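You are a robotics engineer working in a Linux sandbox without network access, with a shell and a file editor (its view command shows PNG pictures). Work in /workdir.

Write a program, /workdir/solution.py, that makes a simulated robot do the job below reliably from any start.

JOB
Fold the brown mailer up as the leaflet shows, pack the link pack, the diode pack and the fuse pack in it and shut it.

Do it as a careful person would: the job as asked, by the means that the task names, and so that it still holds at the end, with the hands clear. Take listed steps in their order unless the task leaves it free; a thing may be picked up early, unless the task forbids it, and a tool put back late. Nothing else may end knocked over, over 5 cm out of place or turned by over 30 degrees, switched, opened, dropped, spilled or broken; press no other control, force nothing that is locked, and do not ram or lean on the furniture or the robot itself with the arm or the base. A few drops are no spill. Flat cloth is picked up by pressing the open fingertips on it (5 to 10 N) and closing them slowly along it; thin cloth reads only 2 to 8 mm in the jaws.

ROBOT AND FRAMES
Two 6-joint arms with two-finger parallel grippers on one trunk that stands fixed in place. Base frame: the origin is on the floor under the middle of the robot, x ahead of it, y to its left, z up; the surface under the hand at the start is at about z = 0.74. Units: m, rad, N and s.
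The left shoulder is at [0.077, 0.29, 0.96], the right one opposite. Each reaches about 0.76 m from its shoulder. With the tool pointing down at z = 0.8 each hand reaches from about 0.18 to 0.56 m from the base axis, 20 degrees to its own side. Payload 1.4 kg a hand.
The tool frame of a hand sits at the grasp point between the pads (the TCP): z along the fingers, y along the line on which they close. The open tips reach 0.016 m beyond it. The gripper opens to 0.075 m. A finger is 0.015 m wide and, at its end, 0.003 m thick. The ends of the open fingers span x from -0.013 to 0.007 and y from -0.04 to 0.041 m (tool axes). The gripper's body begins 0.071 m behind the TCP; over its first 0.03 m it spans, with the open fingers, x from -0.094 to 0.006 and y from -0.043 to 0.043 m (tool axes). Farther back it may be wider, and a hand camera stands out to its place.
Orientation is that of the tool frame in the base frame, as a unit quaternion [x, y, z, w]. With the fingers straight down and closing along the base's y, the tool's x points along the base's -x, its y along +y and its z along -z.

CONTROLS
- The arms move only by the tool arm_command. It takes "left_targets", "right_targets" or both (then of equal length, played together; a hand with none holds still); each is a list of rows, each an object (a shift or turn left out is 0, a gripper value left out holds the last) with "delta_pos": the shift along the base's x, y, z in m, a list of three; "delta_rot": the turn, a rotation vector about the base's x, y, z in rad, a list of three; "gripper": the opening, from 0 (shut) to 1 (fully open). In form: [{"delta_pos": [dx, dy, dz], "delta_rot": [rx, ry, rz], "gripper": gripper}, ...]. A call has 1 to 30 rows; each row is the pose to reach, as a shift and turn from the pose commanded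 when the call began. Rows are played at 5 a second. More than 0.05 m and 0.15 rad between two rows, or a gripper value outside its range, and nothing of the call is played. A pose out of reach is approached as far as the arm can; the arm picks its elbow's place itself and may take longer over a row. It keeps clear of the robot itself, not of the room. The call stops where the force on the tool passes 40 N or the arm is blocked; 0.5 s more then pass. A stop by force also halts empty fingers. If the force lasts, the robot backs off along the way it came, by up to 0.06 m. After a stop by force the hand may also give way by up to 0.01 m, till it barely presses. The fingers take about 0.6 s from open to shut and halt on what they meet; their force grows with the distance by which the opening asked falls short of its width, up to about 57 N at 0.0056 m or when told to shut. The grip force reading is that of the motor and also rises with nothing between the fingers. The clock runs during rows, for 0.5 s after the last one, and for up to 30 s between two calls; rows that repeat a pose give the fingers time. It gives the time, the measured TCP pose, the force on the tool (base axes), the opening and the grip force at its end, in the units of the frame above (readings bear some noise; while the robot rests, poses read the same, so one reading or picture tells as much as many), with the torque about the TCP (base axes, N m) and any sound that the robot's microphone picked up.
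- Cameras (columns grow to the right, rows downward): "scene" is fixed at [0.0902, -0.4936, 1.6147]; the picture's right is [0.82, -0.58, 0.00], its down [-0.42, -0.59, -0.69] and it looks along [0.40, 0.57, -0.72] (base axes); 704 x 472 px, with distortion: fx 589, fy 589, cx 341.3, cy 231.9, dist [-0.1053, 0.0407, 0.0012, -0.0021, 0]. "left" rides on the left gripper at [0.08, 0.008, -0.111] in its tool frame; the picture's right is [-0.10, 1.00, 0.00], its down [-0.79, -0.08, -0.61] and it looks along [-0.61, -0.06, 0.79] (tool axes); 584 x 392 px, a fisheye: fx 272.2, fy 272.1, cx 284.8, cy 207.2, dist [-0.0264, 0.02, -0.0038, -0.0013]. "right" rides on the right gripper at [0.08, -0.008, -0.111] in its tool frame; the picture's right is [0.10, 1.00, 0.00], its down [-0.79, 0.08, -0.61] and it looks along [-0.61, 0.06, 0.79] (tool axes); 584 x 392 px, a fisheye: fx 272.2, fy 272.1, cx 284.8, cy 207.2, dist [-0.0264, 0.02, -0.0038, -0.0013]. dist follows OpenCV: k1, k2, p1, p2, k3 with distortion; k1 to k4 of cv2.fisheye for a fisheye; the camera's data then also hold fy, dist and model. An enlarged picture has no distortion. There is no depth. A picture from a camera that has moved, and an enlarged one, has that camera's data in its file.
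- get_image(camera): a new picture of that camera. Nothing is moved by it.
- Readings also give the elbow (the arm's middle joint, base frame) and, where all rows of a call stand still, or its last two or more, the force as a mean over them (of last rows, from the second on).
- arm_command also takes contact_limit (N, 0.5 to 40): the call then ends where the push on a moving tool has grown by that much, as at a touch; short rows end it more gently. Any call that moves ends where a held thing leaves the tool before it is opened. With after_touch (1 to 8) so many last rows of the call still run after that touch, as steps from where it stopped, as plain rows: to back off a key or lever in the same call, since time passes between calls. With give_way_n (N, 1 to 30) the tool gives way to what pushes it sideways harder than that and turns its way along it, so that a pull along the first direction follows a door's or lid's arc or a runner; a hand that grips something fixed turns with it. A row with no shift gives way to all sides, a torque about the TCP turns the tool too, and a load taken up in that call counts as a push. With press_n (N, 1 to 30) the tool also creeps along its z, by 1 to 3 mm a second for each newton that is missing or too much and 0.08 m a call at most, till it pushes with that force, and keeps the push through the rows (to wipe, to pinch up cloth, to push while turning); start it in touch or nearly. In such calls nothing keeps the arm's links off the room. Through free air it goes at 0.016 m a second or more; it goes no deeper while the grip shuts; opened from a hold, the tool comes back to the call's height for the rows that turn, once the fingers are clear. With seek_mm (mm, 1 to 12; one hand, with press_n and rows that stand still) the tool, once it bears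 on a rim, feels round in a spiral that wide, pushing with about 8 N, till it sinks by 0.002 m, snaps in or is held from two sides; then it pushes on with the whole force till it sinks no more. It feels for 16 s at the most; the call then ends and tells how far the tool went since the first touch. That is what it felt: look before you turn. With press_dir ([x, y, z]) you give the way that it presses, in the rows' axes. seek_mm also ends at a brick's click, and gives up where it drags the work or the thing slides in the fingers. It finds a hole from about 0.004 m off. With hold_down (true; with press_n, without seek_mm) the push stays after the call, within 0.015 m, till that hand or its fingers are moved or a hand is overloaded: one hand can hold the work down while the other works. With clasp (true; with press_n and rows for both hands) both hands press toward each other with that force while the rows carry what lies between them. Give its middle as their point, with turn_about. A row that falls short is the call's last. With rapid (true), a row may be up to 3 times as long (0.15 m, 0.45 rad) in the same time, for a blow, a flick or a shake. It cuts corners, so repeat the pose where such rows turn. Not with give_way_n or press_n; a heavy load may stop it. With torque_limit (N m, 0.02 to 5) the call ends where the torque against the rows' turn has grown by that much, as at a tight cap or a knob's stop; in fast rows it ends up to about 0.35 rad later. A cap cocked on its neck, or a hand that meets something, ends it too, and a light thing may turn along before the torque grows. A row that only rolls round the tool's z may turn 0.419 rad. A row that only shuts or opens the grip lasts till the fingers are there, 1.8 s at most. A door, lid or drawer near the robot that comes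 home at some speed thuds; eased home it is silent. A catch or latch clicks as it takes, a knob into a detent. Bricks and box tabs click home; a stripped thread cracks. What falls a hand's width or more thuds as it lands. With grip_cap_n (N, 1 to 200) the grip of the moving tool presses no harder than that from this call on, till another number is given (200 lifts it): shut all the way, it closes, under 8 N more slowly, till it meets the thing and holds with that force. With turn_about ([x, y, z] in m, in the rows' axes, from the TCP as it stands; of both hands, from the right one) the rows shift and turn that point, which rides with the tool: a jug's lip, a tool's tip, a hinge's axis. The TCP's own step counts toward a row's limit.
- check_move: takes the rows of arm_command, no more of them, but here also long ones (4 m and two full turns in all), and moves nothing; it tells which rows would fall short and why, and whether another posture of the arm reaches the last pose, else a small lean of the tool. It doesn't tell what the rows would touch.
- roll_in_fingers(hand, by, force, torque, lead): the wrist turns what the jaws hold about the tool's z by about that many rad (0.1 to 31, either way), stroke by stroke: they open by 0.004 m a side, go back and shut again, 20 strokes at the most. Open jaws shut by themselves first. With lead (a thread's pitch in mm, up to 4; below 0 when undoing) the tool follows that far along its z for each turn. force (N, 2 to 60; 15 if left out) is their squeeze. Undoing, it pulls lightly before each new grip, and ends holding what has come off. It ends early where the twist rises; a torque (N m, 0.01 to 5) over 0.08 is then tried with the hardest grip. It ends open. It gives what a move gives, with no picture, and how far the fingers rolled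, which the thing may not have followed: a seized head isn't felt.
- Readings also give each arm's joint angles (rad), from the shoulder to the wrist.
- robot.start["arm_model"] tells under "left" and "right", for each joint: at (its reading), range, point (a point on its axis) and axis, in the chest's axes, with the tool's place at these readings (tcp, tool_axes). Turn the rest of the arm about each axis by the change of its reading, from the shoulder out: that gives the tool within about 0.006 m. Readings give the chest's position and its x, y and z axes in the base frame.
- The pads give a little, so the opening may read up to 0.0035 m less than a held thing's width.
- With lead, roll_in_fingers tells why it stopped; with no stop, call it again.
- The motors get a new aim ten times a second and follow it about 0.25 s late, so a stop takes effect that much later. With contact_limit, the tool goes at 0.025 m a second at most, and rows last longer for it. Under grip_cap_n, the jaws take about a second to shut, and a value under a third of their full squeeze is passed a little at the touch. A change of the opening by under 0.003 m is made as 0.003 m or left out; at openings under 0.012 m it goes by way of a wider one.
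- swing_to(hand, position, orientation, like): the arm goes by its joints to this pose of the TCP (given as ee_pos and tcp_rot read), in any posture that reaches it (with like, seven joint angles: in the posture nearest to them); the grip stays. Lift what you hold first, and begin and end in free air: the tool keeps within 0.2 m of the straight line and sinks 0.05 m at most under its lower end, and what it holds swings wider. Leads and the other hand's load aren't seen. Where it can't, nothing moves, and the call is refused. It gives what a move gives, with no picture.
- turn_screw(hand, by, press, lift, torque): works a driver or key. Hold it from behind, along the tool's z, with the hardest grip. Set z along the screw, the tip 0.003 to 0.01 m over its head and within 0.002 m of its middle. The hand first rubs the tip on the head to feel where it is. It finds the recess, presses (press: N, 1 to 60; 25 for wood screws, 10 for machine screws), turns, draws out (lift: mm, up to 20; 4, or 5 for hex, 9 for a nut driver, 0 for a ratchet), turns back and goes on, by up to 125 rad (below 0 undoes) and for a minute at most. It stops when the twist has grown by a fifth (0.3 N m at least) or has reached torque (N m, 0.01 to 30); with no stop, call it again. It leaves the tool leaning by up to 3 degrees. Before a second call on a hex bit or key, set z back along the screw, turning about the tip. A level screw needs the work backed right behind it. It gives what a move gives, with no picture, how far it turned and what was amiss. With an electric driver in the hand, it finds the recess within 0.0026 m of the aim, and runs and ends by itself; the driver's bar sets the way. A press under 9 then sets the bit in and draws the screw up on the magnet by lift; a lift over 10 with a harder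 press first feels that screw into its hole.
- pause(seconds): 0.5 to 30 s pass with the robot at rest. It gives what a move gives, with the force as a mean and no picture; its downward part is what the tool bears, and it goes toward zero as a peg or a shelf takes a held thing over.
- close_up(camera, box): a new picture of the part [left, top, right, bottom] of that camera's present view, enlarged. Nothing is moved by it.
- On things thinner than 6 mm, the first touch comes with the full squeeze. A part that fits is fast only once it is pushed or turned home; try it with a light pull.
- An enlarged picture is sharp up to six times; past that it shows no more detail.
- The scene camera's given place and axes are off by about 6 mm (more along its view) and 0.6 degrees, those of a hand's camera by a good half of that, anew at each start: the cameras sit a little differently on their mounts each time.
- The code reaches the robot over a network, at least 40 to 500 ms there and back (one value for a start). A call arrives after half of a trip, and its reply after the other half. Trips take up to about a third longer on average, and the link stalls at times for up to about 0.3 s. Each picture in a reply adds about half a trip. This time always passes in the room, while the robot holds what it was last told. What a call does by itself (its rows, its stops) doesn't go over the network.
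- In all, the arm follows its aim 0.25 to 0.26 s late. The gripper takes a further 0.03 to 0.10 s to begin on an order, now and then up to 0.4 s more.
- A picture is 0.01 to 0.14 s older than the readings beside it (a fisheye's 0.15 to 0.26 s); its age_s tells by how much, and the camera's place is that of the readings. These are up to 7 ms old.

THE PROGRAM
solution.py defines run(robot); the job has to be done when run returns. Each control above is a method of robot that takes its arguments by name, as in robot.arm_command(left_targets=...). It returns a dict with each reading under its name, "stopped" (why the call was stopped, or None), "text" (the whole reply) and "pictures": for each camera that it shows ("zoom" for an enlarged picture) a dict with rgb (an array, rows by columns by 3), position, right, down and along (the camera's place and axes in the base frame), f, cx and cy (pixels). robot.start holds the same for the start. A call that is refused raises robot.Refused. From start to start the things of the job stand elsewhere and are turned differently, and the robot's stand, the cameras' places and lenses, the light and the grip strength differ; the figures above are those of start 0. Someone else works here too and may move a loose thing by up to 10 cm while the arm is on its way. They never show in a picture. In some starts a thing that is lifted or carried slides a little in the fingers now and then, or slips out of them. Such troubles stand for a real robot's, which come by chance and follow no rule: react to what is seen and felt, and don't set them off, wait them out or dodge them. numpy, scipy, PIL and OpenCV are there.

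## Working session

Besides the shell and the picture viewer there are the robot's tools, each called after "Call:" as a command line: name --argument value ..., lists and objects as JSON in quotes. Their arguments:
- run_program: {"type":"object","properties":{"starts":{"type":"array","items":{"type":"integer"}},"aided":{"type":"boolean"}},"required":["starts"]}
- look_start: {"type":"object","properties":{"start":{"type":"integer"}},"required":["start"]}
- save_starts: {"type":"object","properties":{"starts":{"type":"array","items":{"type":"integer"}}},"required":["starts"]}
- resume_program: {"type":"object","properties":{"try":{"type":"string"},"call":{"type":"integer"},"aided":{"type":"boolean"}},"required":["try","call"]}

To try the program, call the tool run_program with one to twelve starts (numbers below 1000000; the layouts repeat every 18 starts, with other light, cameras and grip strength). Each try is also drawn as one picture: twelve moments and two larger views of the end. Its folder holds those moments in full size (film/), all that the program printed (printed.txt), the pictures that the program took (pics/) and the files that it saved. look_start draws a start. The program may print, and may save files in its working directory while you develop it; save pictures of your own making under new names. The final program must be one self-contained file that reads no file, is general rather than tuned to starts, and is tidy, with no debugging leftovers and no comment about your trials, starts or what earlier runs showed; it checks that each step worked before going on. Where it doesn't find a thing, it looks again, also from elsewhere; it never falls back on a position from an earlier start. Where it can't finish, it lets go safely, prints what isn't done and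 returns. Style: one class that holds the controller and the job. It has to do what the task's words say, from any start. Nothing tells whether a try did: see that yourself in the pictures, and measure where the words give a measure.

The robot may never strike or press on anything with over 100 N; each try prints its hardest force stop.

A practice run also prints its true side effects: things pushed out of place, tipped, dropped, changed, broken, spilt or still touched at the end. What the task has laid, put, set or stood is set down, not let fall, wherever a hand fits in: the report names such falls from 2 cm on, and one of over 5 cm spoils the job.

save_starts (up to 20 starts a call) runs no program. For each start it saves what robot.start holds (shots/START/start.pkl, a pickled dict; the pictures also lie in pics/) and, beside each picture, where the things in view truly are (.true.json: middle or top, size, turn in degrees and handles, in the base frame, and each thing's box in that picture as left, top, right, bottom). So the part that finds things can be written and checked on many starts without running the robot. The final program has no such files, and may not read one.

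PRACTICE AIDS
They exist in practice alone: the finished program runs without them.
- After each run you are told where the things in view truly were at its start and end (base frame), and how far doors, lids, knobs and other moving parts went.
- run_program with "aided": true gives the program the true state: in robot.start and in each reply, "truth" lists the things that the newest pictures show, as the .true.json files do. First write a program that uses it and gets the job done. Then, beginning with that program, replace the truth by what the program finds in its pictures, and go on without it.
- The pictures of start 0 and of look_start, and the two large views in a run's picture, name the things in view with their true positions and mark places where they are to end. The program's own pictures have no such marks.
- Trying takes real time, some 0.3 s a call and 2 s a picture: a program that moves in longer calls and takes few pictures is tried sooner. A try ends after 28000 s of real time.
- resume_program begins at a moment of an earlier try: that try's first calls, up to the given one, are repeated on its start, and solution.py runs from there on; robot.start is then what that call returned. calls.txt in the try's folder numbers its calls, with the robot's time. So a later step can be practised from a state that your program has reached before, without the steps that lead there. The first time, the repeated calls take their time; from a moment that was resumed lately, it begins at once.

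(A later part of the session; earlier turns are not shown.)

Call:
run_program --starts '[0,3,5,10,12]' --aided true

```text
start 0: the program ran to its end; ended at 686 s after 321 calls; force stops 1, the hardest at 40 N; side effects: none; picture: runs/071_start0/film.png
truly, at the start (base frame, m): brown mailer middle [0.42, 0.045, 0.741], turned -96.0 degrees; link pack middle [0.505, -0.244, 0.748], turned 4.0 degrees; brown mailer inside top [0.424, 0.045, 0.743], turned -96.0 degrees; diode pack middle [0.607, -0.185, 0.748], turned 57.0 degrees; fuse pack middle [0.552, 0.317, 0.748], turned -154.0 degrees; brown mailer left front ear middle [0.346, 0.178, 0.741], turned to -0.0 degrees (shut 90.0, open 0.0); brown mailer front wall middle [0.332, 0.054, 0.741], turned to 0.0 degrees (shut 90.0, open 0.0); brown mailer left outer wall middle [0.434, 0.181, 0.741], turned to -0.0 degrees (shut 90.0, open 0.0); brown mailer left wall top middle [0.438, 0.216, 0.741], turned to 0.0 degrees (shut 90.0, open 0.0); brown mailer left inner wall middle [0.441, 0.251, 0.741], turned to 0.0 degrees (shut 90.0, open 0.0); brown mailer right front ear middle [0.321, -0.07, 0.741], turned to -0.0 degrees (shut 90.0, open 0.0); two-stud strip middle [0.36, -0.405, 0.745], turned -5.0 degrees; brown mailer left back ear middle [0.52, 0.161, 0.741], turned to 0.0 degrees (shut 90.0, open 0.0); brown mailer back wall middle [0.509, 0.036, 0.741], turned to -0.0 degrees (shut 90.0, open 0.0); brown mailer right outer wall middle [0.407, -0.09, 0.741], turned to -0.0 degrees (shut 90.0, open 0.0); three-stud strip middle [0.4, -0.35, 0.745], turned 1.0 degrees
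truly, at the end (base frame, m): brown mailer middle [0.375, 0.116, 0.741], turned -85.0 degrees; link pack middle [0.505, -0.244, 0.748], turned 4.0 degrees; brown mailer inside top [0.379, 0.116, 0.743], turned -85.0 degrees; diode pack middle [0.607, -0.24, 0.748], turned 56.0 degrees; fuse pack middle [0.551, 0.317, 0.748], turned -154.0 degrees; brown mailer left lid wing middle [0.421, 0.236, 0.862], turned to 0.3 degrees (shut 90.0, open 0.0); brown mailer left front ear middle [0.318, 0.234, 0.773], turned to 26.1 degrees (shut 90.0, open 0.0); brown mailer left inner wall middle [0.358, 0.319, 0.756], turned to 27.7 degrees (shut 90.0, open 0.0); brown mailer left back ear middle [0.398, 0.221, 0.773], turned to 83.6 degrees (shut 90.0, open 0.0); brown mailer left wall top middle [0.36, 0.287, 0.742], turned to 0.1 degrees (shut 90.0, open 0.0); brown mailer left outer wall middle [0.363, 0.251, 0.742], turned to 0.0 degrees (shut 90.0, open 0.0); brown mailer right lid wing middle [0.438, 0.005, 0.862], turned to 6.8 degrees (shut 90.0, open 0.0); brown mailer lid middle [0.431, 0.121, 0.861], turned to 0.3 degrees (shut 90.0, open 0.0); brown mailer right wall top middle [0.384, 0.016, 0.807], turned to 85.8 degrees (shut 90.0, open 0.0); brown mailer tuck flap middle [0.431, 0.121, 0.945], turned to 0.0 degrees (shut 90.0, open 0.0); brown mailer right outer wall middle [0.384, 0.013, 0.774], turned to 89.6 degrees (shut 90.0, open 0.0)
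truly, parts that move: brown mailer left front ear turns from 90 (shut) to 0 (open) degrees: -0 at the start, -23.1 to 67.5 on the way, 26.1 at the end; brown mailer front wall turns from 90 (shut) to 0 (open) degrees: 0 at the start, 0 to 144.9 on the way, 88.4 at the end; brown mailer left outer wall turns from 90 (shut) to 0 (open) degrees: -0 at the start, -0.1 to 1 on the way, 0 at the end; brown mailer left wall top turns from 90 (shut) to 0 (open) degrees: 0 at the start, -0.7 to 1.6 on the way, 0.1 at the end; brown mailer left inner wall turns from 90 (shut) to 0 (open) degrees: 0 at the start, 0 to 48.8 on the way, 27.7 at the end; brown mailer right front ear turns from 90 (shut) to 0 (open) degrees: -0 at the start, -23.1 to 146 on the way, 89.5 at the end; brown mailer left back ear turns from 90 (shut) to 0 (open) degrees: 0 at the start, 0 to 147.5 on the way, 83.6 at the end; brown mailer back wall turns from 90 (shut) to 0 (open) degrees: -0 at the start, -0.1 to 91.4 on the way, 89.7 at the end
Trying the right top again: the inner wall did not come down inside the ears
Trying the right top again: stopped in row 2 (right hand): the force on the tool passed its limit at 40 N (the readings are from after the stop); the commanded pose is now the measured one
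Trying the left front ear again: the grip missed the card
Trying the left top again: the inner wall did not come down inside the ears
Trying the left top again: the inner wall did not come down inside the ears
Trying the left top again: the inner wall did not come down inside the ears
Trying the left top again: the inner wall did not come down inside the ears
Stopped: the left top would not stay folded. Not done: left side, let go, pack the link pack, pack the diode pack, pack the fuse pack, take lid high, tuck, right wing, take front, left wing, let go front, shut
END left side 321 686  box(-13,43)3 lfe=26 lbe=84 li=28 rfe=90 rt=86 rw=7

start 3: the program ran to its end; ended at 762 s after 359 calls; force stops 1, the hardest at 40 N; side effects: none; picture: runs/071_start3/film.png
truly, at the start (base frame, m): brown mailer middle [0.341, 0.039, 0.741], turned -76.0 degrees; link pack middle [0.271, -0.219, 0.748], turned 149.0 degrees; brown mailer inside top [0.345, 0.04, 0.743], turned -76.0 degrees; diode pack middle [0.598, -0.239, 0.748], turned 1.0 degrees; fuse pack middle [0.443, 0.302, 0.748], turned -44.0 degrees; brown mailer right inner wall middle [0.392, -0.162, 0.741], turned to 0.0 degrees (shut 90.0, open 0.0); brown mailer right wall top middle [0.383, -0.128, 0.741], turned to 0.0 degrees (shut 90.0, open 0.0); brown mailer right outer wall middle [0.374, -0.093, 0.741], turned to -0.0 degrees (shut 90.0, open 0.0); brown mailer right front ear middle [0.287, -0.104, 0.741], turned to -0.0 degrees (shut 90.0, open 0.0); brown mailer left outer wall middle [0.308, 0.17, 0.741], turned to -0.0 degrees (shut 90.0, open 0.0); four-stud strip middle [0.33, -0.3, 0.745], turned -3.0 degrees; brown mailer right back ear middle [0.457, -0.061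, 0.741], turned to 0.0 degrees (shut 90.0, open 0.0); brown mailer left front ear middle [0.225, 0.138, 0.741], turned to -0.0 degrees (shut 90.0, open 0.0); brown mailer left wall top middle [0.299, 0.205, 0.741], turned to 0.0 degrees (shut 90.0, open 0.0); brown mailer left back ear middle [0.395, 0.181, 0.741], turned to 0.0 degrees (shut 90.0, open 0.0); brown mailer left inner wall middle [0.29, 0.239, 0.741], turned to 0.0 degrees (shut 90.0, open 0.0)
truly, at the end (base frame, m): brown mailer left wall top middle [0.365, 0.16, 0.807], turned to 89.2 degrees (shut 90.0, open 0.0); brown mailer right wall top middle [0.363, -0.04, 0.807], turned to 85.0 degrees (shut 90.0, open 0.0); brown mailer left outer wall middle [0.365, 0.164, 0.774], turned to 89.6 degrees (shut 90.0, open 0.0); brown mailer left lid wing middle [0.366, 0.153, 0.78], turned to 89.1 degrees (shut 90.0, open 0.0); brown mailer left inner wall middle [0.365, 0.157, 0.775], turned to 90.1 degrees (shut 90.0, open 0.0); brown mailer right outer wall middle [0.363, -0.043, 0.774], turned to 89.6 degrees (shut 90.0, open 0.0); brown mailer right inner wall middle [0.363, -0.036, 0.775], turned to 94.3 degrees (shut 90.0, open 0.0); brown mailer right lid wing middle [0.364, -0.03, 0.78], turned to 95.4 degrees (shut 90.0, open 0.0); four-stud strip middle [0.33, -0.3, 0.745], turned -3.0 degrees; brown mailer lid middle [0.364, 0.06, 0.804], turned to 91.3 degrees (shut 90.0, open 0.0); brown mailer front wall middle [0.307, 0.061, 0.774], turned to 89.2 degrees (shut 90.0, open 0.0); brown mailer tuck flap middle [0.31, 0.061, 0.773], turned to 88.3 degrees (shut 90.0, open 0.0); three-stud strip middle [0.35, -0.35, 0.745], turned 1.0 degrees; five-stud strip middle [0.5, -0.315, 0.745],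 turned 2.0 degrees; two-stud strip middle [0.31, -0.405, 0.745], turned -5.0 degrees; orange riser middle [0.4, -0.4, 0.745], turned -86.0 degrees
truly, parts that move: brown mailer right inner wall turns from 90 (shut) to 0 (open) degrees: 0 at the start, 0 to 134.2 on the way, 94.3 at the end; brown mailer right wall top turns from 90 (shut) to 0 (open) degrees: 0 at the start, -0.1 to 87.9 on the way, 85 at the end; brown mailer right outer wall turns from 90 (shut) to 0 (open) degrees: -0 at the start, -0.1 to 90.4 on the way, 89.6 at the end; brown mailer right front ear turns from 90 (shut) to 0 (open) degrees: -0 at the start, -27.4 to 149.9 on the way, 89.5 at the end; brown mailer left outer wall turns from 90 (shut) to 0 (open) degrees: -0 at the start, -0.1 to 90.4 on the way, 89.6 at the end; brown mailer right back ear turns from 90 (shut) to 0 (open) degrees: 0 at the start, -0.1 to 143.9 on the way, 89.5 at the end; brown mailer left front ear turns from 90 (shut) to 0 (open) degrees: -0 at the start, -27.4 to 151.7 on the way, 89.5 at the end; brown mailer left wall top turns from 90 (shut) to 0 (open) degrees: 0 at the start, -0.1 to 90.4 on the way, 89.2 at the end
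Trying the right top again: stopped in row 2 (right hand): the force on the tool passed its limit at 40 N (the readings are from after the stop); the commanded pose is now the measured one
END shut 359 761  box(0,-0)1 lfe=90 lbe=90 lo=90 lt=89 li=90 lw=89 rbe=90 ro=90 rt=85 ri=94 rw=95

start 5: the program ran to its end; ended at 670 s after 309 calls; force stops 1, the hardest at 40 N; side effects: none; picture: runs/071_start5/film.png
truly, at the start (base frame, m): brown mailer middle [0.335, 0.168, 0.741], turned -119.0 degrees; link pack middle [0.397, -0.195, 0.748], turned 27.0 degrees; brown mailer inside top [0.338, 0.166, 0.743], turned -119.0 degrees; diode pack middle [0.577, -0.182, 0.748], turned 30.0 degrees; fuse pack middle [0.563, 0.372, 0.748], turned 45.0 degrees; brown mailer front wall middle [0.257, 0.211, 0.741], turned to 0.0 degrees (shut 90.0, open 0.0); brown mailer back wall middle [0.413, 0.125, 0.741], turned to -0.0 degrees (shut 90.0, open 0.0); brown mailer left outer wall middle [0.401, 0.287, 0.741], turned to -0.0 degrees (shut 90.0, open 0.0); brown mailer right inner wall middle [0.234, -0.013, 0.741], turned to 0.0 degrees (shut 90.0, open 0.0); brown mailer right wall top middle [0.251, 0.018, 0.741], turned to 0.0 degrees (shut 90.0, open 0.0); brown mailer left front ear middle [0.319, 0.32, 0.741], turned to -0.0 degrees (shut 90.0, open 0.0); brown mailer left back ear middle [0.472, 0.234, 0.741], turned to 0.0 degrees (shut 90.0, open 0.0); brown mailer right outer wall middle [0.269, 0.049, 0.741], turned to -0.0 degrees (shut 90.0, open 0.0); brown mailer left wall top middle [0.419, 0.318, 0.741], turned to 0.0 degrees (shut 90.0, open 0.0); brown mailer right back ear middle [0.351, 0.016, 0.741], turned to 0.0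 degrees (shut 90.0, open 0.0); brown mailer right front ear middle [0.197, 0.102, 0.741], turned to -0.0 degrees (shut 90.0, open 0.0)
truly, at the end (base frame, m): brown mailer middle [0.372, 0.115, 0.741], turned -86.0 degrees; link pack middle [0.414, -0.219, 0.748], turned 27.0 degrees; brown mailer inside top [0.376, 0.115, 0.743], turned -86.0 degrees; diode pack middle [0.585, -0.196, 0.748], turned 30.0 degrees; fuse pack middle [0.563, 0.372, 0.748], turned 45.0 degrees; brown mailer left lid wing middle [0.421, 0.235, 0.862], turned to -0.8 degrees (shut 90.0, open 0.0); brown mailer left inner wall middle [0.357, 0.318, 0.757], turned to 27.8 degrees (shut 90.0, open 0.0); brown mailer left front ear middle [0.319, 0.233, 0.773], turned to 29.7 degrees (shut 90.0, open 0.0); brown mailer left wall top middle [0.36, 0.286, 0.742], turned to 0.1 degrees (shut 90.0, open 0.0); brown mailer right lid wing middle [0.436, 0.003, 0.862], turned to 5.7 degrees (shut 90.0, open 0.0); brown mailer left back ear middle [0.396, 0.221, 0.773], turned to 80.8 degrees (shut 90.0, open 0.0); brown mailer left outer wall middle [0.362, 0.251, 0.742], turned to 0.0 degrees (shut 90.0, open 0.0); brown mailer right wall top middle [0.38, 0.015, 0.807], turned to 89.5 degrees (shut 90.0, open 0.0); brown mailer right outer wall middle [0.38, 0.012, 0.774], turned to 89.6 degrees (shut 90.0, open 0.0); brown mailer right inner wall middle [0.379, 0.019, 0.775], turned to 89.9 degrees (shut 90.0, open 0.0); brown mailer lid middle [0.43, 0.119, 0.861], turned to -0.6 degrees (shut 90.0, open 0.0)
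truly, parts that move: brown mailer front wall turns from 90 (shut) to 0 (open) degrees: 0 at the start, 0 to 147.1 on the way, 88.8 at the end; brown mailer back wall turns from 90 (shut) to 0 (open) degrees: -0 at the start, -0.1 to 91.8 on the way, 89.8 at the end; brown mailer left outer wall turns from 90 (shut) to 0 (open) degrees: -0 at the start, -0.3 to 0.8 on the way, 0 at the end; brown mailer right inner wall turns from 90 (shut) to 0 (open) degrees: 0 at the start, 0 to 134.2 on the way, 89.9 at the end; brown mailer right wall top turns from 90 (shut) to 0 (open) degrees: 0 at the start, -0.5 to 91.5 on the way, 89.5 at the end; brown mailer left front ear turns from 90 (shut) to 0 (open) degrees: -0 at the start, -27.9 to 63.9 on the way, 29.7 at the end; brown mailer left back ear turns from 90 (shut) to 0 (open) degrees: 0 at the start, -0.1 to 142.3 on the way, 80.8 at the end; brown mailer right outer wall turns from 90 (shut) to 0 (open) degrees: -0 at the start, -0.1 to 90.4 on the way, 89.6 at the end
Trying the right top again: stopped in row 2 (right hand): the force on the tool passed its limit at 40 N (the readings are from after the stop); the commanded pose is now the measured one
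Trying the left front ear again: the grip missed the card
Trying the left top again: the inner wall did not come down inside the ears
Trying the left top again: the inner wall did not come down inside the ears
Trying the left top again: the inner wall did not come down inside the ears
Trying the left top again: the inner wall did not come down inside the ears
Stopped: the left top would not stay folded. Not done: left side, let go, pack the link pack, pack the diode pack, pack the fuse pack, take lid high, tuck, right wing, take front, left wing, let go front, shut
END left side 309 670  box(-11,20)2 lfe=30 lbe=81 li=28 lw=-1 rfe=90 ro=90 rt=90 ri=90 rw=6

start 10: the program ran to its end; ended at 859 s after 397 calls; force stops 2, the hardest at 40 N; side effects: none; picture: runs/071_start10/film.png
truly, at the start (base frame, m): brown mailer middle [0.427, 0.051, 0.741], turned -66.0 degrees; link pack middle [0.385, -0.208, 0.748], turned -173.0 degrees; brown mailer inside top [0.431, 0.053, 0.743], turned -66.0 degrees; diode pack middle [0.512, -0.267, 0.748], turned 168.0 degrees; fuse pack middle [0.494, 0.328, 0.748], turned -160.0 degrees; brown mailer left front ear middle [0.296, 0.129, 0.741], turned to -0.0 degrees (shut 90.0, open 0.0); brown mailer left outer wall middle [0.371, 0.175, 0.741], turned to -0.0 degrees (shut 90.0, open 0.0); brown mailer left wall top middle [0.357, 0.208, 0.741], turned to 0.0 degrees (shut 90.0, open 0.0); brown mailer left inner wall middle [0.342, 0.24, 0.741], turned to 0.0 degrees (shut 90.0, open 0.0); brown mailer front wall middle [0.346, 0.015, 0.741], turned to 0.0 degrees (shut 90.0, open 0.0); brown mailer right front ear middle [0.398, -0.099, 0.741], turned to -0.0 degrees (shut 90.0, open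 0.0); brown mailer left back ear middle [0.456, 0.201, 0.741], turned to 0.0 degrees (shut 90.0, open 0.0); brown mailer right outer wall middle [0.483, -0.073, 0.741], turned to -0.0 degrees (shut 90.0, open 0.0); brown mailer back wall middle [0.508, 0.087, 0.741], turned to -0.0 degrees (shut 90.0, open 0.0); brown mailer right wall top middle [0.497, -0.106, 0.741], turned to 0.0 degrees (shut 90.0, open 0.0); brown mailer right inner wall middle [0.512, -0.138, 0.741], turned to 0.0 degrees (shut 90.0, open 0.0)
truly, at the end (base frame, m): brown mailer left wall top middle [0.393, 0.167, 0.806], turned to 90.9 degrees (shut 90.0, open 0.0); brown mailer right wall top middle [0.345, -0.028, 0.807], turned to 78.8 degrees (shut 90.0, open 0.0); brown mailer left outer wall middle [0.394, 0.17, 0.774], turned to 89.6 degrees (shut 90.0, open 0.0); brown mailer left lid wing middle [0.392, 0.159, 0.78], turned to 89.1 degrees (shut 90.0, open 0.0); brown mailer left inner wall middle [0.392, 0.163, 0.774], turned to 88.4 degrees (shut 90.0, open 0.0); brown mailer right outer wall middle [0.345, -0.031, 0.774], turned to 89.7 degrees (shut 90.0, open 0.0); brown mailer right inner wall middle [0.346, -0.024, 0.776], turned to 100.4 degrees (shut 90.0, open 0.0); brown mailer lid middle [0.369, 0.069, 0.804], turned to 91.3 degrees (shut 90.0, open 0.0); brown mailer front wall middle [0.314, 0.083, 0.774], turned to 89.2 degrees (shut 90.0, open 0.0); brown mailer tuck flap middle [0.317, 0.082, 0.773], turned to 88.4 degrees (shut 90.0, open 0.0); four-stud strip middle [0.38, -0.35, 0.745], turned -3.0 degrees; brown mailer back wall middle [0.423, 0.056, 0.774], turned to 91.1 degrees (shut 90.0, open 0.0); three-stud strip middle [0.4, -0.4, 0.745], turned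 1.0 degrees; five-stud strip middle [0.55, -0.365, 0.745], turned 2.0 degrees; two-stud strip middle [0.36, -0.455, 0.745], turned -5.0 degrees; orange riser middle [0.45, -0.45, 0.745], turned -86.0 degrees
truly, parts that move: brown mailer left front ear turns from 90 (shut) to 0 (open) degrees: -0 at the start, -24.9 to 151.3 on the way, 89.5 at the end; brown mailer left outer wall turns from 90 (shut) to 0 (open) degrees: -0 at the start, -0.1 to 90.5 on the way, 89.6 at the end; brown mailer left wall top turns from 90 (shut) to 0 (open) degrees: 0 at the start, -0.7 to 91.7 on the way, 90.9 at the end; brown mailer left inner wall turns from 90 (shut) to 0 (open) degrees: 0 at the start, 0 to 135.4 on the way, 88.4 at the end; brown mailer front wall turns from 90 (shut) to 0 (open) degrees: 0 at the start, 0 to 145.5 on the way, 89.2 at the end; brown mailer right front ear turns from 90 (shut) to 0 (open) degrees: -0 at the start, -24.9 to 150.7 on the way, 89.5 at the end; brown mailer left back ear turns from 90 (shut) to 0 (open) degrees: 0 at the start, 0 to 149.2 on the way, 89.5 at the end; brown mailer right outer wall turns from 90 (shut) to 0 (open) degrees: -0 at the start, -0.1 to 90.4 on the way, 89.7 at the end
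Trying the left top again: stopped in row 2 (left hand): the force on the tool passed its limit at 40 N (the readings are from after the stop); the commanded pose is now the measured one
END shut 397 858  box(-0,1)-0 lfe=90 lbe=90 lo=90 lt=91 li=88 lw=89 rbe=90 ro=90 rt=79 ri=100 rw=89

start 12: the program ran to its end; ended at 641 s after 311 calls; force stops 3, the hardest at 44 N; side effects: none; picture: runs/071_start12/film.png
truly, at the start (base frame, m): brown mailer middle [0.374, 0.098, 0.741], turned -86.0 degrees; link pack middle [0.336, -0.191, 0.748], turned 2.0 degrees; brown mailer inside top [0.378, 0.099, 0.743], turned -86.0 degrees; diode pack middle [0.528, -0.129, 0.748], turned -128.0 degrees; fuse pack middle [0.551, 0.324, 0.748], turned -122.0 degrees; brown mailer right front ear middle [0.294, -0.032, 0.741], turned to -0.0 degrees (shut 90.0, open 0.0); brown mailer right wall top middle [0.385, -0.073, 0.741], turned to 0.0 degrees (shut 90.0, open 0.0); brown mailer right inner wall middle [0.387, -0.108, 0.741], turned to 0.0 degrees (shut 90.0, open 0.0); brown mailer right outer wall middle [0.382, -0.037, 0.741], turned to -0.0 degrees (shut 90.0, open 0.0); brown mailer left outer wall middle [0.365, 0.234, 0.741], turned to -0.0 degrees (shut 90.0, open 0.0); brown mailer left front ear middle [0.278, 0.218, 0.741], turned to -0.0 degrees (shut 90.0, open 0.0); brown mailer left wall top middle [0.363, 0.27, 0.741], turned to 0.0 degrees (shut 90.0, open 0.0); brown mailer left inner wall middle [0.36, 0.305, 0.741], turned to 0.0 degrees (shut 90.0, open 0.0); brown mailer right back ear middle [0.469, -0.021, 0.741], turned to 0.0 degrees (shut 90.0, open 0.0); four-stud strip middle [0.33, -0.25, 0.745], turned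 -3.0 degrees; brown mailer front wall middle [0.285, 0.093, 0.741], turned to 0.0 degrees (shut 90.0, open 0.0)
truly, at the end (base frame, m): brown mailer middle [0.413, -0.129, 0.801], turned -110.0 degrees; link pack middle [0.28, -0.244, 0.748], turned -13.0 degrees; brown mailer inside top [0.415, -0.13, 0.797], turned -110.0 degrees; fuse pack middle [0.551, 0.324, 0.748], turned -122.0 degrees; brown mailer front wall middle [0.435, -0.134, 0.862], turned to 89.5 degrees (shut 90.0, open 0.0); brown mailer right front ear middle [0.404, -0.231, 0.842], turned to 89.5 degrees (shut 90.0, open 0.0); brown mailer right inner wall middle [0.411, -0.231, 0.81], turned to 89.0 degrees (shut 90.0, open 0.0); brown mailer right outer wall middle [0.408, -0.237, 0.811], turned to 89.6 degrees (shut 90.0, open 0.0); four-stud strip middle [0.329, -0.276, 0.745], turned 22.0 degrees; brown mailer left outer wall middle [0.478, -0.043, 0.802], turned to 89.6 degrees (shut 90.0, open 0.0); brown mailer left wall top middle [0.507, -0.056, 0.808], turned to 89.8 degrees (shut 90.0, open 0.0); three-stud strip middle [0.35, -0.3, 0.745], turned 1.0 degrees; brown mailer lid middle [0.532, -0.174, 0.766], turned to -1.0 degrees (shut 90.0, open 0.0); brown mailer right lid wing middle [0.493, -0.283, 0.773], turned to 4.6 degrees (shut 90.0, open 0.0); five-stud strip middle [0.5, -0.265, 0.745], turned 2.0 degrees; two-stud strip middle [0.31, -0.355, 0.745], turned -5.0 degrees
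truly, parts that move: brown mailer right front ear turns from 90 (shut) to 0 (open) degrees: -0 at the start, -27.9 to 149.9 on the way, 89.5 at the end; brown mailer right wall top turns from 90 (shut) to 0 (open) degrees: 0 at the start, -0.8 to 92 on the way, 90.5 at the end; brown mailer right inner wall turns from 90 (shut) to 0 (open) degrees: 0 at the start, 0 to 136.4 on the way, 89 at the end; brown mailer right outer wall turns from 90 (shut) to 0 (open) degrees: -0 at the start, -0.1 to 90.4 on the way, 89.6 at the end; brown mailer left outer wall turns from 90 (shut) to 0 (open) degrees: -0 at the start, -0.1 to 90.5 on the way, 89.6 at the end; brown mailer left front ear turns from 90 (shut) to 0 (open) degrees: -0 at the start, -27.9 to 147.5 on the way, 89.5 at the end; brown mailer left wall top turns from 90 (shut) to 0 (open) degrees: 0 at the start, -0.2 to 90.5 on the way, 89.8 at the end; brown mailer left inner wall turns from 90 (shut) to 0 (open) degrees: 0 at the start, 0 to 140.3 on the way, 89.5 at the end
Trying the front again: stopped in row 4 (left hand): the force on the tool passed its limit at 40 N (the readings are from after the stop); the commanded pose is now the measured one
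Trying the right top again: stopped in row 2 (right hand): the force on the tool passed its limit at 40 N (the readings are from after the stop); the commanded pose is now the measured one
Stopped: stopped in row 8 (right hand): the force on the tool passed its limit at 44 N (the readings are from after the stop); the commanded pose is now the measured one. Not done: pack the link pack, pack the diode pack, pack the fuse pack, take lid high, tuck, right wing, take front, left wing, let go front, shut
END pack the link pack 311 641  box(61,17)-7 tilt80 front=90 back=91 lfe=90 lo=90 lt=90 li=90 rfe=90 rbe=90 ro=90 ri=89
```

```bash
cd /workdir; ls; ls runs | tail -8; wc -l src/*.py; cat dev/lg.sh
```

```text
__pycache__
dev
geo.py
pics
runs
shots
solution.py
src
start0
068_start0
069_start0
070_start0
071_start0
071_start10
071_start12
071_start3
071_start5
  259 src/a_geometry.py
  368 src/b_vision.py
  132 src/c_poses.py
  187 src/d_control.py
   67 src/e_seeing.py
  188 src/f_packs.py
  437 src/g_fold.py
 1638 total
#!/bin/sh
# lg.sh RUN_startN from_step to_step [all]
awk -v a=$2 -v b=$3 '/^== /{on=($2>=a&&$2<=b)} on' /workdir/runs/$1*/log.txt | { [ -n "$4" ] && cat || grep -v " rest \| survey [LR]"; } | cut -c1-${W:-200}
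```

```bash
cd /workdir; cat src/a_geometry.py src/c_poses.py
```

```text
"""Folds the brown mailer, packs the link, diode and fuse packs in it and shuts it.

Lengths are in metres and angles in degrees, joint angles in radians. The mailer's frame lies on the table under the
middle of its floor, with x toward the lid and y to the left. Hand poses in it are written as for the left hand and
are mirrored for the right one, so y always points to the hand's own side.
"""
import re

import cv2
import numpy as np
from scipy.ndimage import map_coordinates
from scipy.spatial.transform import Rotation

DEG = np.pi / 180
X, Y, Z = np.eye(3)
TABLE = 0.74
LEFT, RIGHT = HANDS = ('left', 'right')
SIGN = {LEFT: 1, RIGHT: -1}
OTHER = {LEFT: RIGHT, RIGHT: LEFT}
MIRROR = np.diag([1., -1, 1, 1])
SHOULDER = {hand: np.array([.06, .3 * k, .96]) for hand, k in SIGN.items()}

# The arms: joint ranges, servo stiffness, friction band, backlash and sag under load, from shoulder to wrist.
HOME = np.array([0, 0, np.pi / 2, np.pi / 2, np.pi / 2, 0])
LOWEST = np.array([-2.583, -1.5359, .0349, -1.5359, .0349, -2.0595])
HIGHEST = np.array([3.019, 2.0595, 3.0543, 1.5359, 3.1067, 2.0595])
SERVO = np.array([80., 80, 80, 10, 10, 10])
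FRICTION = np.array([.006, .028, .015, .014, .015, .014])
BIAS = np.array([0, .004, .002, .001, 0, 0])
BACKLASH = np.array([.0033, .0012, 0, .002, .0014, .0008])
SAG = np.array([0, .0009, .001, .008, .005, 0])
DOWN = np.diag([-1., 1, -1])
TIP = np.array([.001, 0, .016])
JAWS = .075


def turn(axis, degrees):
    """Rotation matrix about a unit axis."""
    cross = np.array([[0, -axis[2], axis[1]], [axis[2], 0, -axis[0]], [-axis[1], axis[0], 0]])
    return np.eye(3) + np.sin(degrees * DEG) * cross + (1 - np.cos(degrees * DEG)) * cross @ cross


def from_vector(vector):
    return Rotation.from_rotvec(vector).as_matrix()


def to_vector(matrix):
    return Rotation.from_matrix(matrix).as_rotvec()


def unit(vectors):
    return vectors / (np.linalg.norm(vectors, axis=-1, keepdims=True) + 1e-12)


def pose(position, rotation=np.eye(3)):
    T = np.eye(4)
    T[:3, :3], T[:3, 3] = rotation, position
    return T


def on_table(x, y, yaw):
    return pose([x, y, TABLE], turn(Z, yaw))


def place_of(T):
    """x, y and yaw of a frame that lies on the table."""
    return np.array([T[0, 3], T[1, 3], np.arctan2(T[1, 0], T[0, 0]) / DEG])


def invert(T):
    return pose(-T[:3, :3].T @ T[:3, 3], T[:3, :3].T)


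def apply(T, points):
    return np.asarray(points, float) @ T[:3, :3].T + T[:3, 3]


def blend(A, B, share):
    rotation = from_vector(share * to_vector(B[:3, :3] @ A[:3, :3].T)) @ A[:3, :3]
    return pose(A[:3, 3] + share * (B[:3, 3] - A[:3, 3]), rotation)


def steps_between(A, B, step, angle):
    """How many steps of the given length and angle (rad) lead from A to B."""
    return max(np.linalg.norm(B[:3, 3] - A[:3, 3]) / step, np.linalg.norm(to_vector(B[:3, :3] @ A[:3, :3].T)) / angle)


def moved_alike(T, A, B):
    """A pose, shifted and turned as much as it takes to get from A to B."""
    return pose(T[:3, 3] + B[:3, 3] - A[:3, 3], B[:3, :3] @ A[:3, :3].T @ T[:3, :3])


def shifted(T, x=0., y=0., z=0.):
    return pose([x, y, z]) @ T


def backed(T, distance):
    return T @ pose([0, 0, -distance])


def sided(hand, T):
    return T if hand == LEFT else MIRROR @ T @ MIRROR


def forward(hand, joints):
    """Tool pose, points on the joints' axes and those axes, in the base frame."""
    k = SIGN[hand]
    points = np.array([[.06, 0, -.0409], [.08, 0, 0], [.08, 0, .264], [.325, 0, .324], [.3645, 0, .25],
                       [.325, 0, .2146], [.281, 0, .0837]]) + SHOULDER[hand] * [0, 1, 1]
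    axes = np.array([-k * Z, Y, Y, Y, k * X, k * Z])
    rotation = DOWN
    for i in range(6):
        R = turn(axes[i], (joints[i] - HOME[i]) / DEG)
        points[i + 1:] = (points[i + 1:] - points[i]) @ R.T + points[i]
        axes[i + 1:] = axes[i + 1:] @ R.T
        rotation = R @ rotation
    return pose(points[6], rotation), points[:6], axes


def inverse(hand, T):
    """Joint angles for a tool pose, and the margin to their limits (below zero: out of reach)."""
    k = SIGN[hand]
    wrist = apply(T, [-.044, 0, -.1663]) - SHOULDER[hand]
    azimuth = np.arctan2(wrist[1], wrist[0])
    R = turn(Z, -azimuth / DEG) @ T[:3, :3] @ DOWN
    pitch = np.arctan2(R[0, 2], R[2, 2])
    out, up = np.hypot(wrist[0], wrist[1]) + .074 * np.sin(pitch) - .02, wrist[2] + .074 * np.cos(pitch)
    upper, lower = .264, np.hypot(.245, .06)
    stretch = (out ** 2 + up ** 2 - upper ** 2 - lower ** 2) / (2 * upper * lower)
    bend = np.arccos(np.clip(stretch, -1, 1))
    shoulder = np.arctan2(out, up) - np.arctan2(lower * np.sin(bend), upper + lower * np.cos(bend))
    elbow = bend + np.arctan2(.06, .245)
    joints = np.array([-k * azimuth, shoulder, elbow, pitch - shoulder - elbow + np.pi,
                       np.pi / 2 - k * np.arcsin(np.clip(R[1, 2], -1, 1)), k * np.arctan2(R[1, 0], R[1, 1])])
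    return np.clip(joints, LOWEST, HIGHEST), min((joints - LOWEST).min(), (HIGHEST - joints).min(), 1 - stretch)


def nearest_joints(hand, T):
    """Joint angles for a tool pose; where the wrist is at a limit, the tool leans and the fingertips keep their place."""
    joints, margin = inverse(hand, T)
    for _ in range(5 if margin < .05 else 0):
        joints = np.clip(joints, LOWEST + .05, HIGHEST - .05)
        near, points, axes = forward(hand, joints)
        levers = np.cross(axes, apply(near, TIP) - points)[:3]
        joints[:3] += np.linalg.solve(levers @ levers.T + 1e-4 * np.eye(3), levers @ (T - near)[:3] @ np.r_[TIP, 1])
    return joints


def sag(T, points, axes):
    """How far the arm's own weight bends each joint."""
    masses = [(1.2, (points[1] + points[2]) / 2, 2), (1., (points[2] + points[3]) / 2, 3), (.4, points[3], 3),
              (.4, points[4], 4), (.35, points[5], 5), (.5, apply(T, [-.044, 0, -.09]), 6)]
    torque = np.zeros(6)
    for mass, centre, carriers in masses:
        torque[:carriers] -= 9.81 * mass * np.cross(axes, centre - points)[:carriers, 2]
    return SAG * torque


def off_deck(T, gap):
    """A pose, moved ahead as far as it takes to keep the fingers' roots off the robot's deck."""
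    roots = apply(T, [[x, side * (gap / 2 + .026), z] for x in (.007, -.094) for side in (1, -1) for z in (-.052, -.066)])
    return shifted(T, max(0, np.minimum(.1665 - roots[:, 0], .9 - roots[:, 2]).max()))


def finger_tip(side, gap):
    """The tip of one finger in the tool frame."""
    return TIP + side * gap / 2 * Y


def upright(point, yaw=0., lean_x=0., lean_y=0., at=TIP):
    """Tool pose with the tool point `at` on `point` and the fingers leaning toward x and y."""
    R = from_vector(np.array([lean_y, -lean_x, 0]) * DEG) @ turn(Z, yaw) @ DOWN
    return pose(point - R @ at, R)


def astride(point, lean_x, lean_y, at=TIP):
    """Like upright, with the jaws closing square to x."""
    R = turn(X, lean_y) @ turn(Y, -lean_x) @ DOWN
    return pose(point - R @ at, R)


def face_grip(frame, x, y, heading):
    """Tool pose that holds a panel by its faces, with the tips at x, y of the flat blank."""
    along = turn(Z, heading) @ X
    R = np.c_[np.cross(-Z, along), -Z, along]
    return frame @ pose([x, y, CARD / 2] - R @ TIP, R)


def finger_points(gap, sides=(1, -1)):
    """Points on the fingers' faces in the tool frame."""
    z = np.linspace(.016, -.052, 35)
    levels = [-.052, -.035, -.01, .016]
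    back, thick = np.interp(z, levels, [-.085, -.05, -.027, -.005]), np.interp(z, levels, [.026, .018, .007, .003])
    return np.vstack([np.c_[.007 + u * (back - .007), side * (gap / 2 + v * thick), z]
                      for side in sides for u in np.linspace(0, 1, 5) for v in (0, 1)])


def build_panels():
    """The blank's panels: parent, a point on the crease, the crease's direction and the outline."""
    def both(half):
        return half + [(x, -y) for x, y in half[::-1]]

    ear = [(59.5, 100), (119, 100), (117.5, 126), (103, 152.5), (64, 152.5), (59.5, 148)]
    wing = [(123, 92), (223, 92), (204, 147), (168, 147), (145, 131), (130, 115), (124, 100)]
    tuck = [(288.5, 67.5), (285.8, 77.5), (278.5, 84.8), (268.5, 87.5), (230.5, 87.5)]
    panels = {'floor': (None, (0, 0), Z, both([(56.5, 103), (-56.5, 103)])),
              'front': ('floor', (-56.5, 0), Y, both([(-56.5, 100), (-121.5, 100)])),
              'back': ('floor', (56.5, 0), -Y, both([(121.8, 100), (56.5, 100)])),
              'lid': ('back', (121.8, 0), -Y, both([(230.5, 92), (121.8, 92)])),
              'tuck': ('lid', (230.5, 0), -Y, both(tuck))}
    for hand, k in SIGN.items():
        for name, parent, crease, outline in (
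                ('front ear', 'front', 100, [(-x, y) for x, y in ear[::-1]]),
                ('back ear', 'back', 100, ear),
                ('outer', 'floor', 103.2, [(-57.5, 103.2), (57.5, 103.2), (57.5, 168.3), (-57.5, 168.3)]),
                ('top', f'{hand} outer', 168.3, [(-54, 168.3), (54, 168.3), (54, 175), (-54, 175)]),
                ('inner', f'{hand} top', 175, [(-54, 175), (54, 175), (51, 237.5), (-51, 237.5)]),
                ('wing', 'lid', 92, wing)):
            panels[f'{hand} {name}'] = (parent, (0, k * crease), k * X, [(x, k * y) for x, y in outline[::k]])
    return {name: (parent, np.r_[np.array(point) / 1000, CARD / 2], axis, np.array(outline) / 1000)
            for name, (parent, point, axis, outline) in panels.items()}


CARD = .003
PANELS = build_panels()
CREASES = list(PANELS)[1:]


def panel_frames(angles):
    """Where each panel is, in the mailer's frame, with its creases bent by these angles."""
    frames = {None: np.eye(4)}
    for name, (parent, point, axis, _) in PANELS.items():
        R = turn(axis, angles.get(name, 0))
        frames[name] = frames[parent] @ pose(point - R @ point, R)
    return frames


def panel(name, **angles):
    """Frame of one panel of the left half; angles name its creases without the side."""
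    def full(short):
        short = short.replace('_', ' ')
        return short if short in PANELS else f'left {short}'

    return panel_frames({full(crease): angle for crease, angle in angles.items()})[full(name)]


def within(outline, points):
    """Which points lie inside a convex, anticlockwise outline."""
    edges = np.roll(outline, -1, 0) - outline
    normals = np.c_[edges[:, 1], -edges[:, 0]]
    return (points[:, :2] @ normals.T <= (outline * normals).sum(1)).all(1)


def against(T, frame, name, gap=0., sides=(1, -1)):
    """Moves a tool pose along a panel's normal until the fingers just touch its outer face."""
    points = apply(invert(frame) @ T, finger_points(gap, sides))
    return pose(-frame[:3, 2] * points[within(PANELS[name][3], points), 2].max()) @ T


# Fingertip place, yaw and leans of the hands for the first pictures, about the work site.
SURVEY = [(-.085, .16, .16, 5, 30, -5), (-.005, .175, .09, 60, 40, 10), (.035, .175, .07, 90, -15, 10),
          (-.035, .075, .1, 20, -25, -30), (.045, .165, .09, -100, -10, -40), (.035, .135, .08, -100, 35, -25),
          (-.045, .15, .13, -20, 15, -10)]
REST = upright([-.05, .21, .14], -20, 25, -10)
SEARCH = [upright([-.035, .03, .13], -80, 3, -10), upright([.03, .24, .13], 10, 10, 0), upright([.13, .22, .13], 0, 30, 0),
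          upright([-.08, .2, .13], -30, -15, -10)]
FRONT_HOLD = upright([-.0565, .062, .044], -90, 0, -36)
SLACK = np.zeros(6)

# Where the fingers come down to the table: at the side flaps' ends, and to fork up the right wing.
FLAP_ROOM = rectangle(-.04, .04, -.268, .268)
FORK_ROOM = rectangle(.14, .26, -.245, 0)
ELBOW_ROOM = rectangle(-.08, .16, 0, .37)
TRAY_X = .4
SLOTS = {'link pack': -.051, 'diode pack': .001, 'fuse pack': .054}


def creeping(T):
    """The last few millimetres down to a pose, in rows short enough for a gentle touch."""
    return [shifted(T, z=z) for z in (.012, .007, .003, 0)]


def front_push(angle, first_lean=20.):
    """Key that pushes the front wall, which stands at this angle: first by its edge, then on its face."""
    F, lean = panel('front', front=angle), np.interp(angle, [17, 50, 65, 110], [first_lean, 20, 20, 0])
    gap = np.interp(angle, [17, 45], [JAWS, .045])
    at, bite = finger_tip(-1, gap), np.interp(angle, [17, 30], [.012, .016])
    if angle < 90 - lean:
        T = backed(upright(apply(F, [-.1215, .062, 0]), -90, lean, -32, at), -bite)
    else:
        T = upright(apply(F, [-.1065, .055, 0]), -90, lean, -32, at)
    return T, gap, F[:3, 2] * (1.4 + .021 * angle) + X * np.interp(angle, [45, 60], [3.5 - .1 * lean, 0])


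def front_grip(tilt=0.):
    """Grip on the upright front wall, lifted so that the blank slopes by this angle."""
    return pose([-.0565, 0, .345 * np.sin(tilt * DEG)], turn(Y, .7 * tilt)) @ upright([0, .06, .046], -90, 0, -30)


def wing_grip(back, wing, x, y, heading):
    return face_grip(panel('wing', back=back, wing=wing), x, y, -heading)


def wing_fork():
    """The open fingers round the edge of a wing that the lifted blank holds off the table."""
    T = face_grip(panel('wing', back=8, lid=-13, wing=32), .178, .112, -80)
    x, y, _ = apply(T, TIP)
    return shifted(T, .176 - x, .114 - y, .006 - apply(T, finger_points(.06))[:, 2].min())


def back_ear_push(angle):
    """Pose that touches the back ear at this angle, and the ear's axes."""
    F = panel('back ear', back=87, back_ear=angle)
    turned = (np.interp(angle, [0, 45, 100, 140], values)
              for values in ((20, 32, 42, 45), (2, 21, 32, 39), (-43, -42, -40, -38)))
    return against(upright(apply(F, [.0705, .138, 0]), *turned), F, 'left back ear'), F[:3, :3]


def front_ear_grip(angle, effort=1.):
    F = panel('front ear', front=86, front_ear=angle)
    return face_grip(F, -.096, .131, 14), 0, effort * F[:3, 2] * (.4 + .007 * angle)


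def side_flap(outer, heading):
    """Frame of the inner wall, for the outer wall's angle and the inner wall's own heading; x and lean of the hand."""
    F = panel('inner', outer=outer, top=.2 * (heading - outer - 20), inner=.8 * (heading - outer) + 4)
    return F, np.interp(heading, [30, 150], [.004, .021]), np.interp(heading, [30, 80, 180], [12, 30, 44])


def flap_edge_push(outer, heading, lean_in, depth):
    F, x, lean = side_flap(outer, heading)
    return astride(apply(F, [x, .2375, 0]), lean, -lean_in, [-.004, -.003 - .154 * depth, .016 - depth])


def flap_face_push(outer, heading, out, lean_in, gap, force):
    F, x, lean = side_flap(outer, heading)
    T = astride(apply(F, [x, .175 + out, 0]), lean, -lean_in, finger_tip(-1, gap))
    return against(T, F, 'left inner', gap, (-1,)), gap, force * F[:3, 2] - .5 * Y


def flap_pinch(heading, out, lean_in):
    """Key with one finger on the upright outer wall and the other on the inner wall, which it rolls in."""
    top = np.interp(heading, [180, 232, 255, 270], [12, 14, 44, 60])
    F = panel('inner', outer=90, top=top, inner=heading - 90 - top)
    point = apply(F, [.021, .175 + out, 0])
    gap = (.1047 - point[1]) / np.cos(lean_in * DEG)
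    force = F[:3, 2] * np.clip((heading - 110) / 40, 0, 2.5) - 3.5 * min(1, (heading - 170) / 50) * Y
    return astride(point, 44, -lean_in, finger_tip(-1, gap)), gap, force


def sprung_side(hand):
    """Angles to which a rolled side wall springs back if it has not locked."""
    return {f'{hand} outer': 50, f'{hand} top': 40, f'{hand} inner': 72}


def palm_press(height, gap, force):
    """Key astride the side wall, whose top the gripper's body presses down."""
    T = astride([.021, .1, height], 44, 0)
    return T, gap, np.r_[-force * Z, np.cross(T[:3, :3] @ [.005, 0, -.087], -force * Z)]


def tuck_push(angle):
    F = panel('tuck', back=88, tuck=angle)
    turned = (np.interp(angle, [0, 45, 90, 130], values)
              for values in ((60, 50, 40, 30), (-8, 5, 20, 32), (-52, -45, -35, -28)))
    return against(upright(apply(F, [.2745, .035, 0]), *turned), F, 'tuck'), F[:3, :3]


def wing_push(angle, lid_give):
    give, *turned = (np.interp(angle, [0, 45, 90, 125, 160], values) for values in
                     ((0, 1, .7, 0, 0), (70, 45, 40, 35, 32), (-7, 10, 22, 40, 54), (-38, -48, -50, -48, -46)))
    F = panel('wing', back=88, lid=lid_give * give, wing=angle)
    return against(upright(apply(F, [.174, .136, 0]), *turned), F, 'left wing'), F[:3, :3]


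def tuck_pinch(lid, tuck, out, lean_x, lean_in, force, gap=None):
    """Key with the front fingertip on the tuck flap and, unless the gap is given, the back one on the lid."""
    point, F = apply(panel('tuck', back=88, lid=lid, tuck=tuck), [.2305 + out, .02, 0]), panel('lid', back=88, lid=lid)
    closing = upright(point, -90, lean_x, -lean_in)[:3, 1]
    side = np.sign(closing[0])
    gap = gap or np.clip((F[:3, 3] - point) @ F[:3, 2] / (side * closing @ F[:3, 2]), .014, JAWS)
    return upright(point, -90, lean_x, -lean_in, finger_tip(-side, gap)), gap, -force * Z


def lid_press(lid, lean_x, force, back, gap):
    """Key with the back fingertip on the lid, this far behind its front edge."""
    point = apply(panel('lid', back=88, lid=lid), [.2305 - back, .02, 0])
    side = np.sign(upright(point, -90, lean_x, -18)[0, 1])
    return upright(point, -90, lean_x, -18, finger_tip(side, gap + CARD)), gap, -force * Z
```

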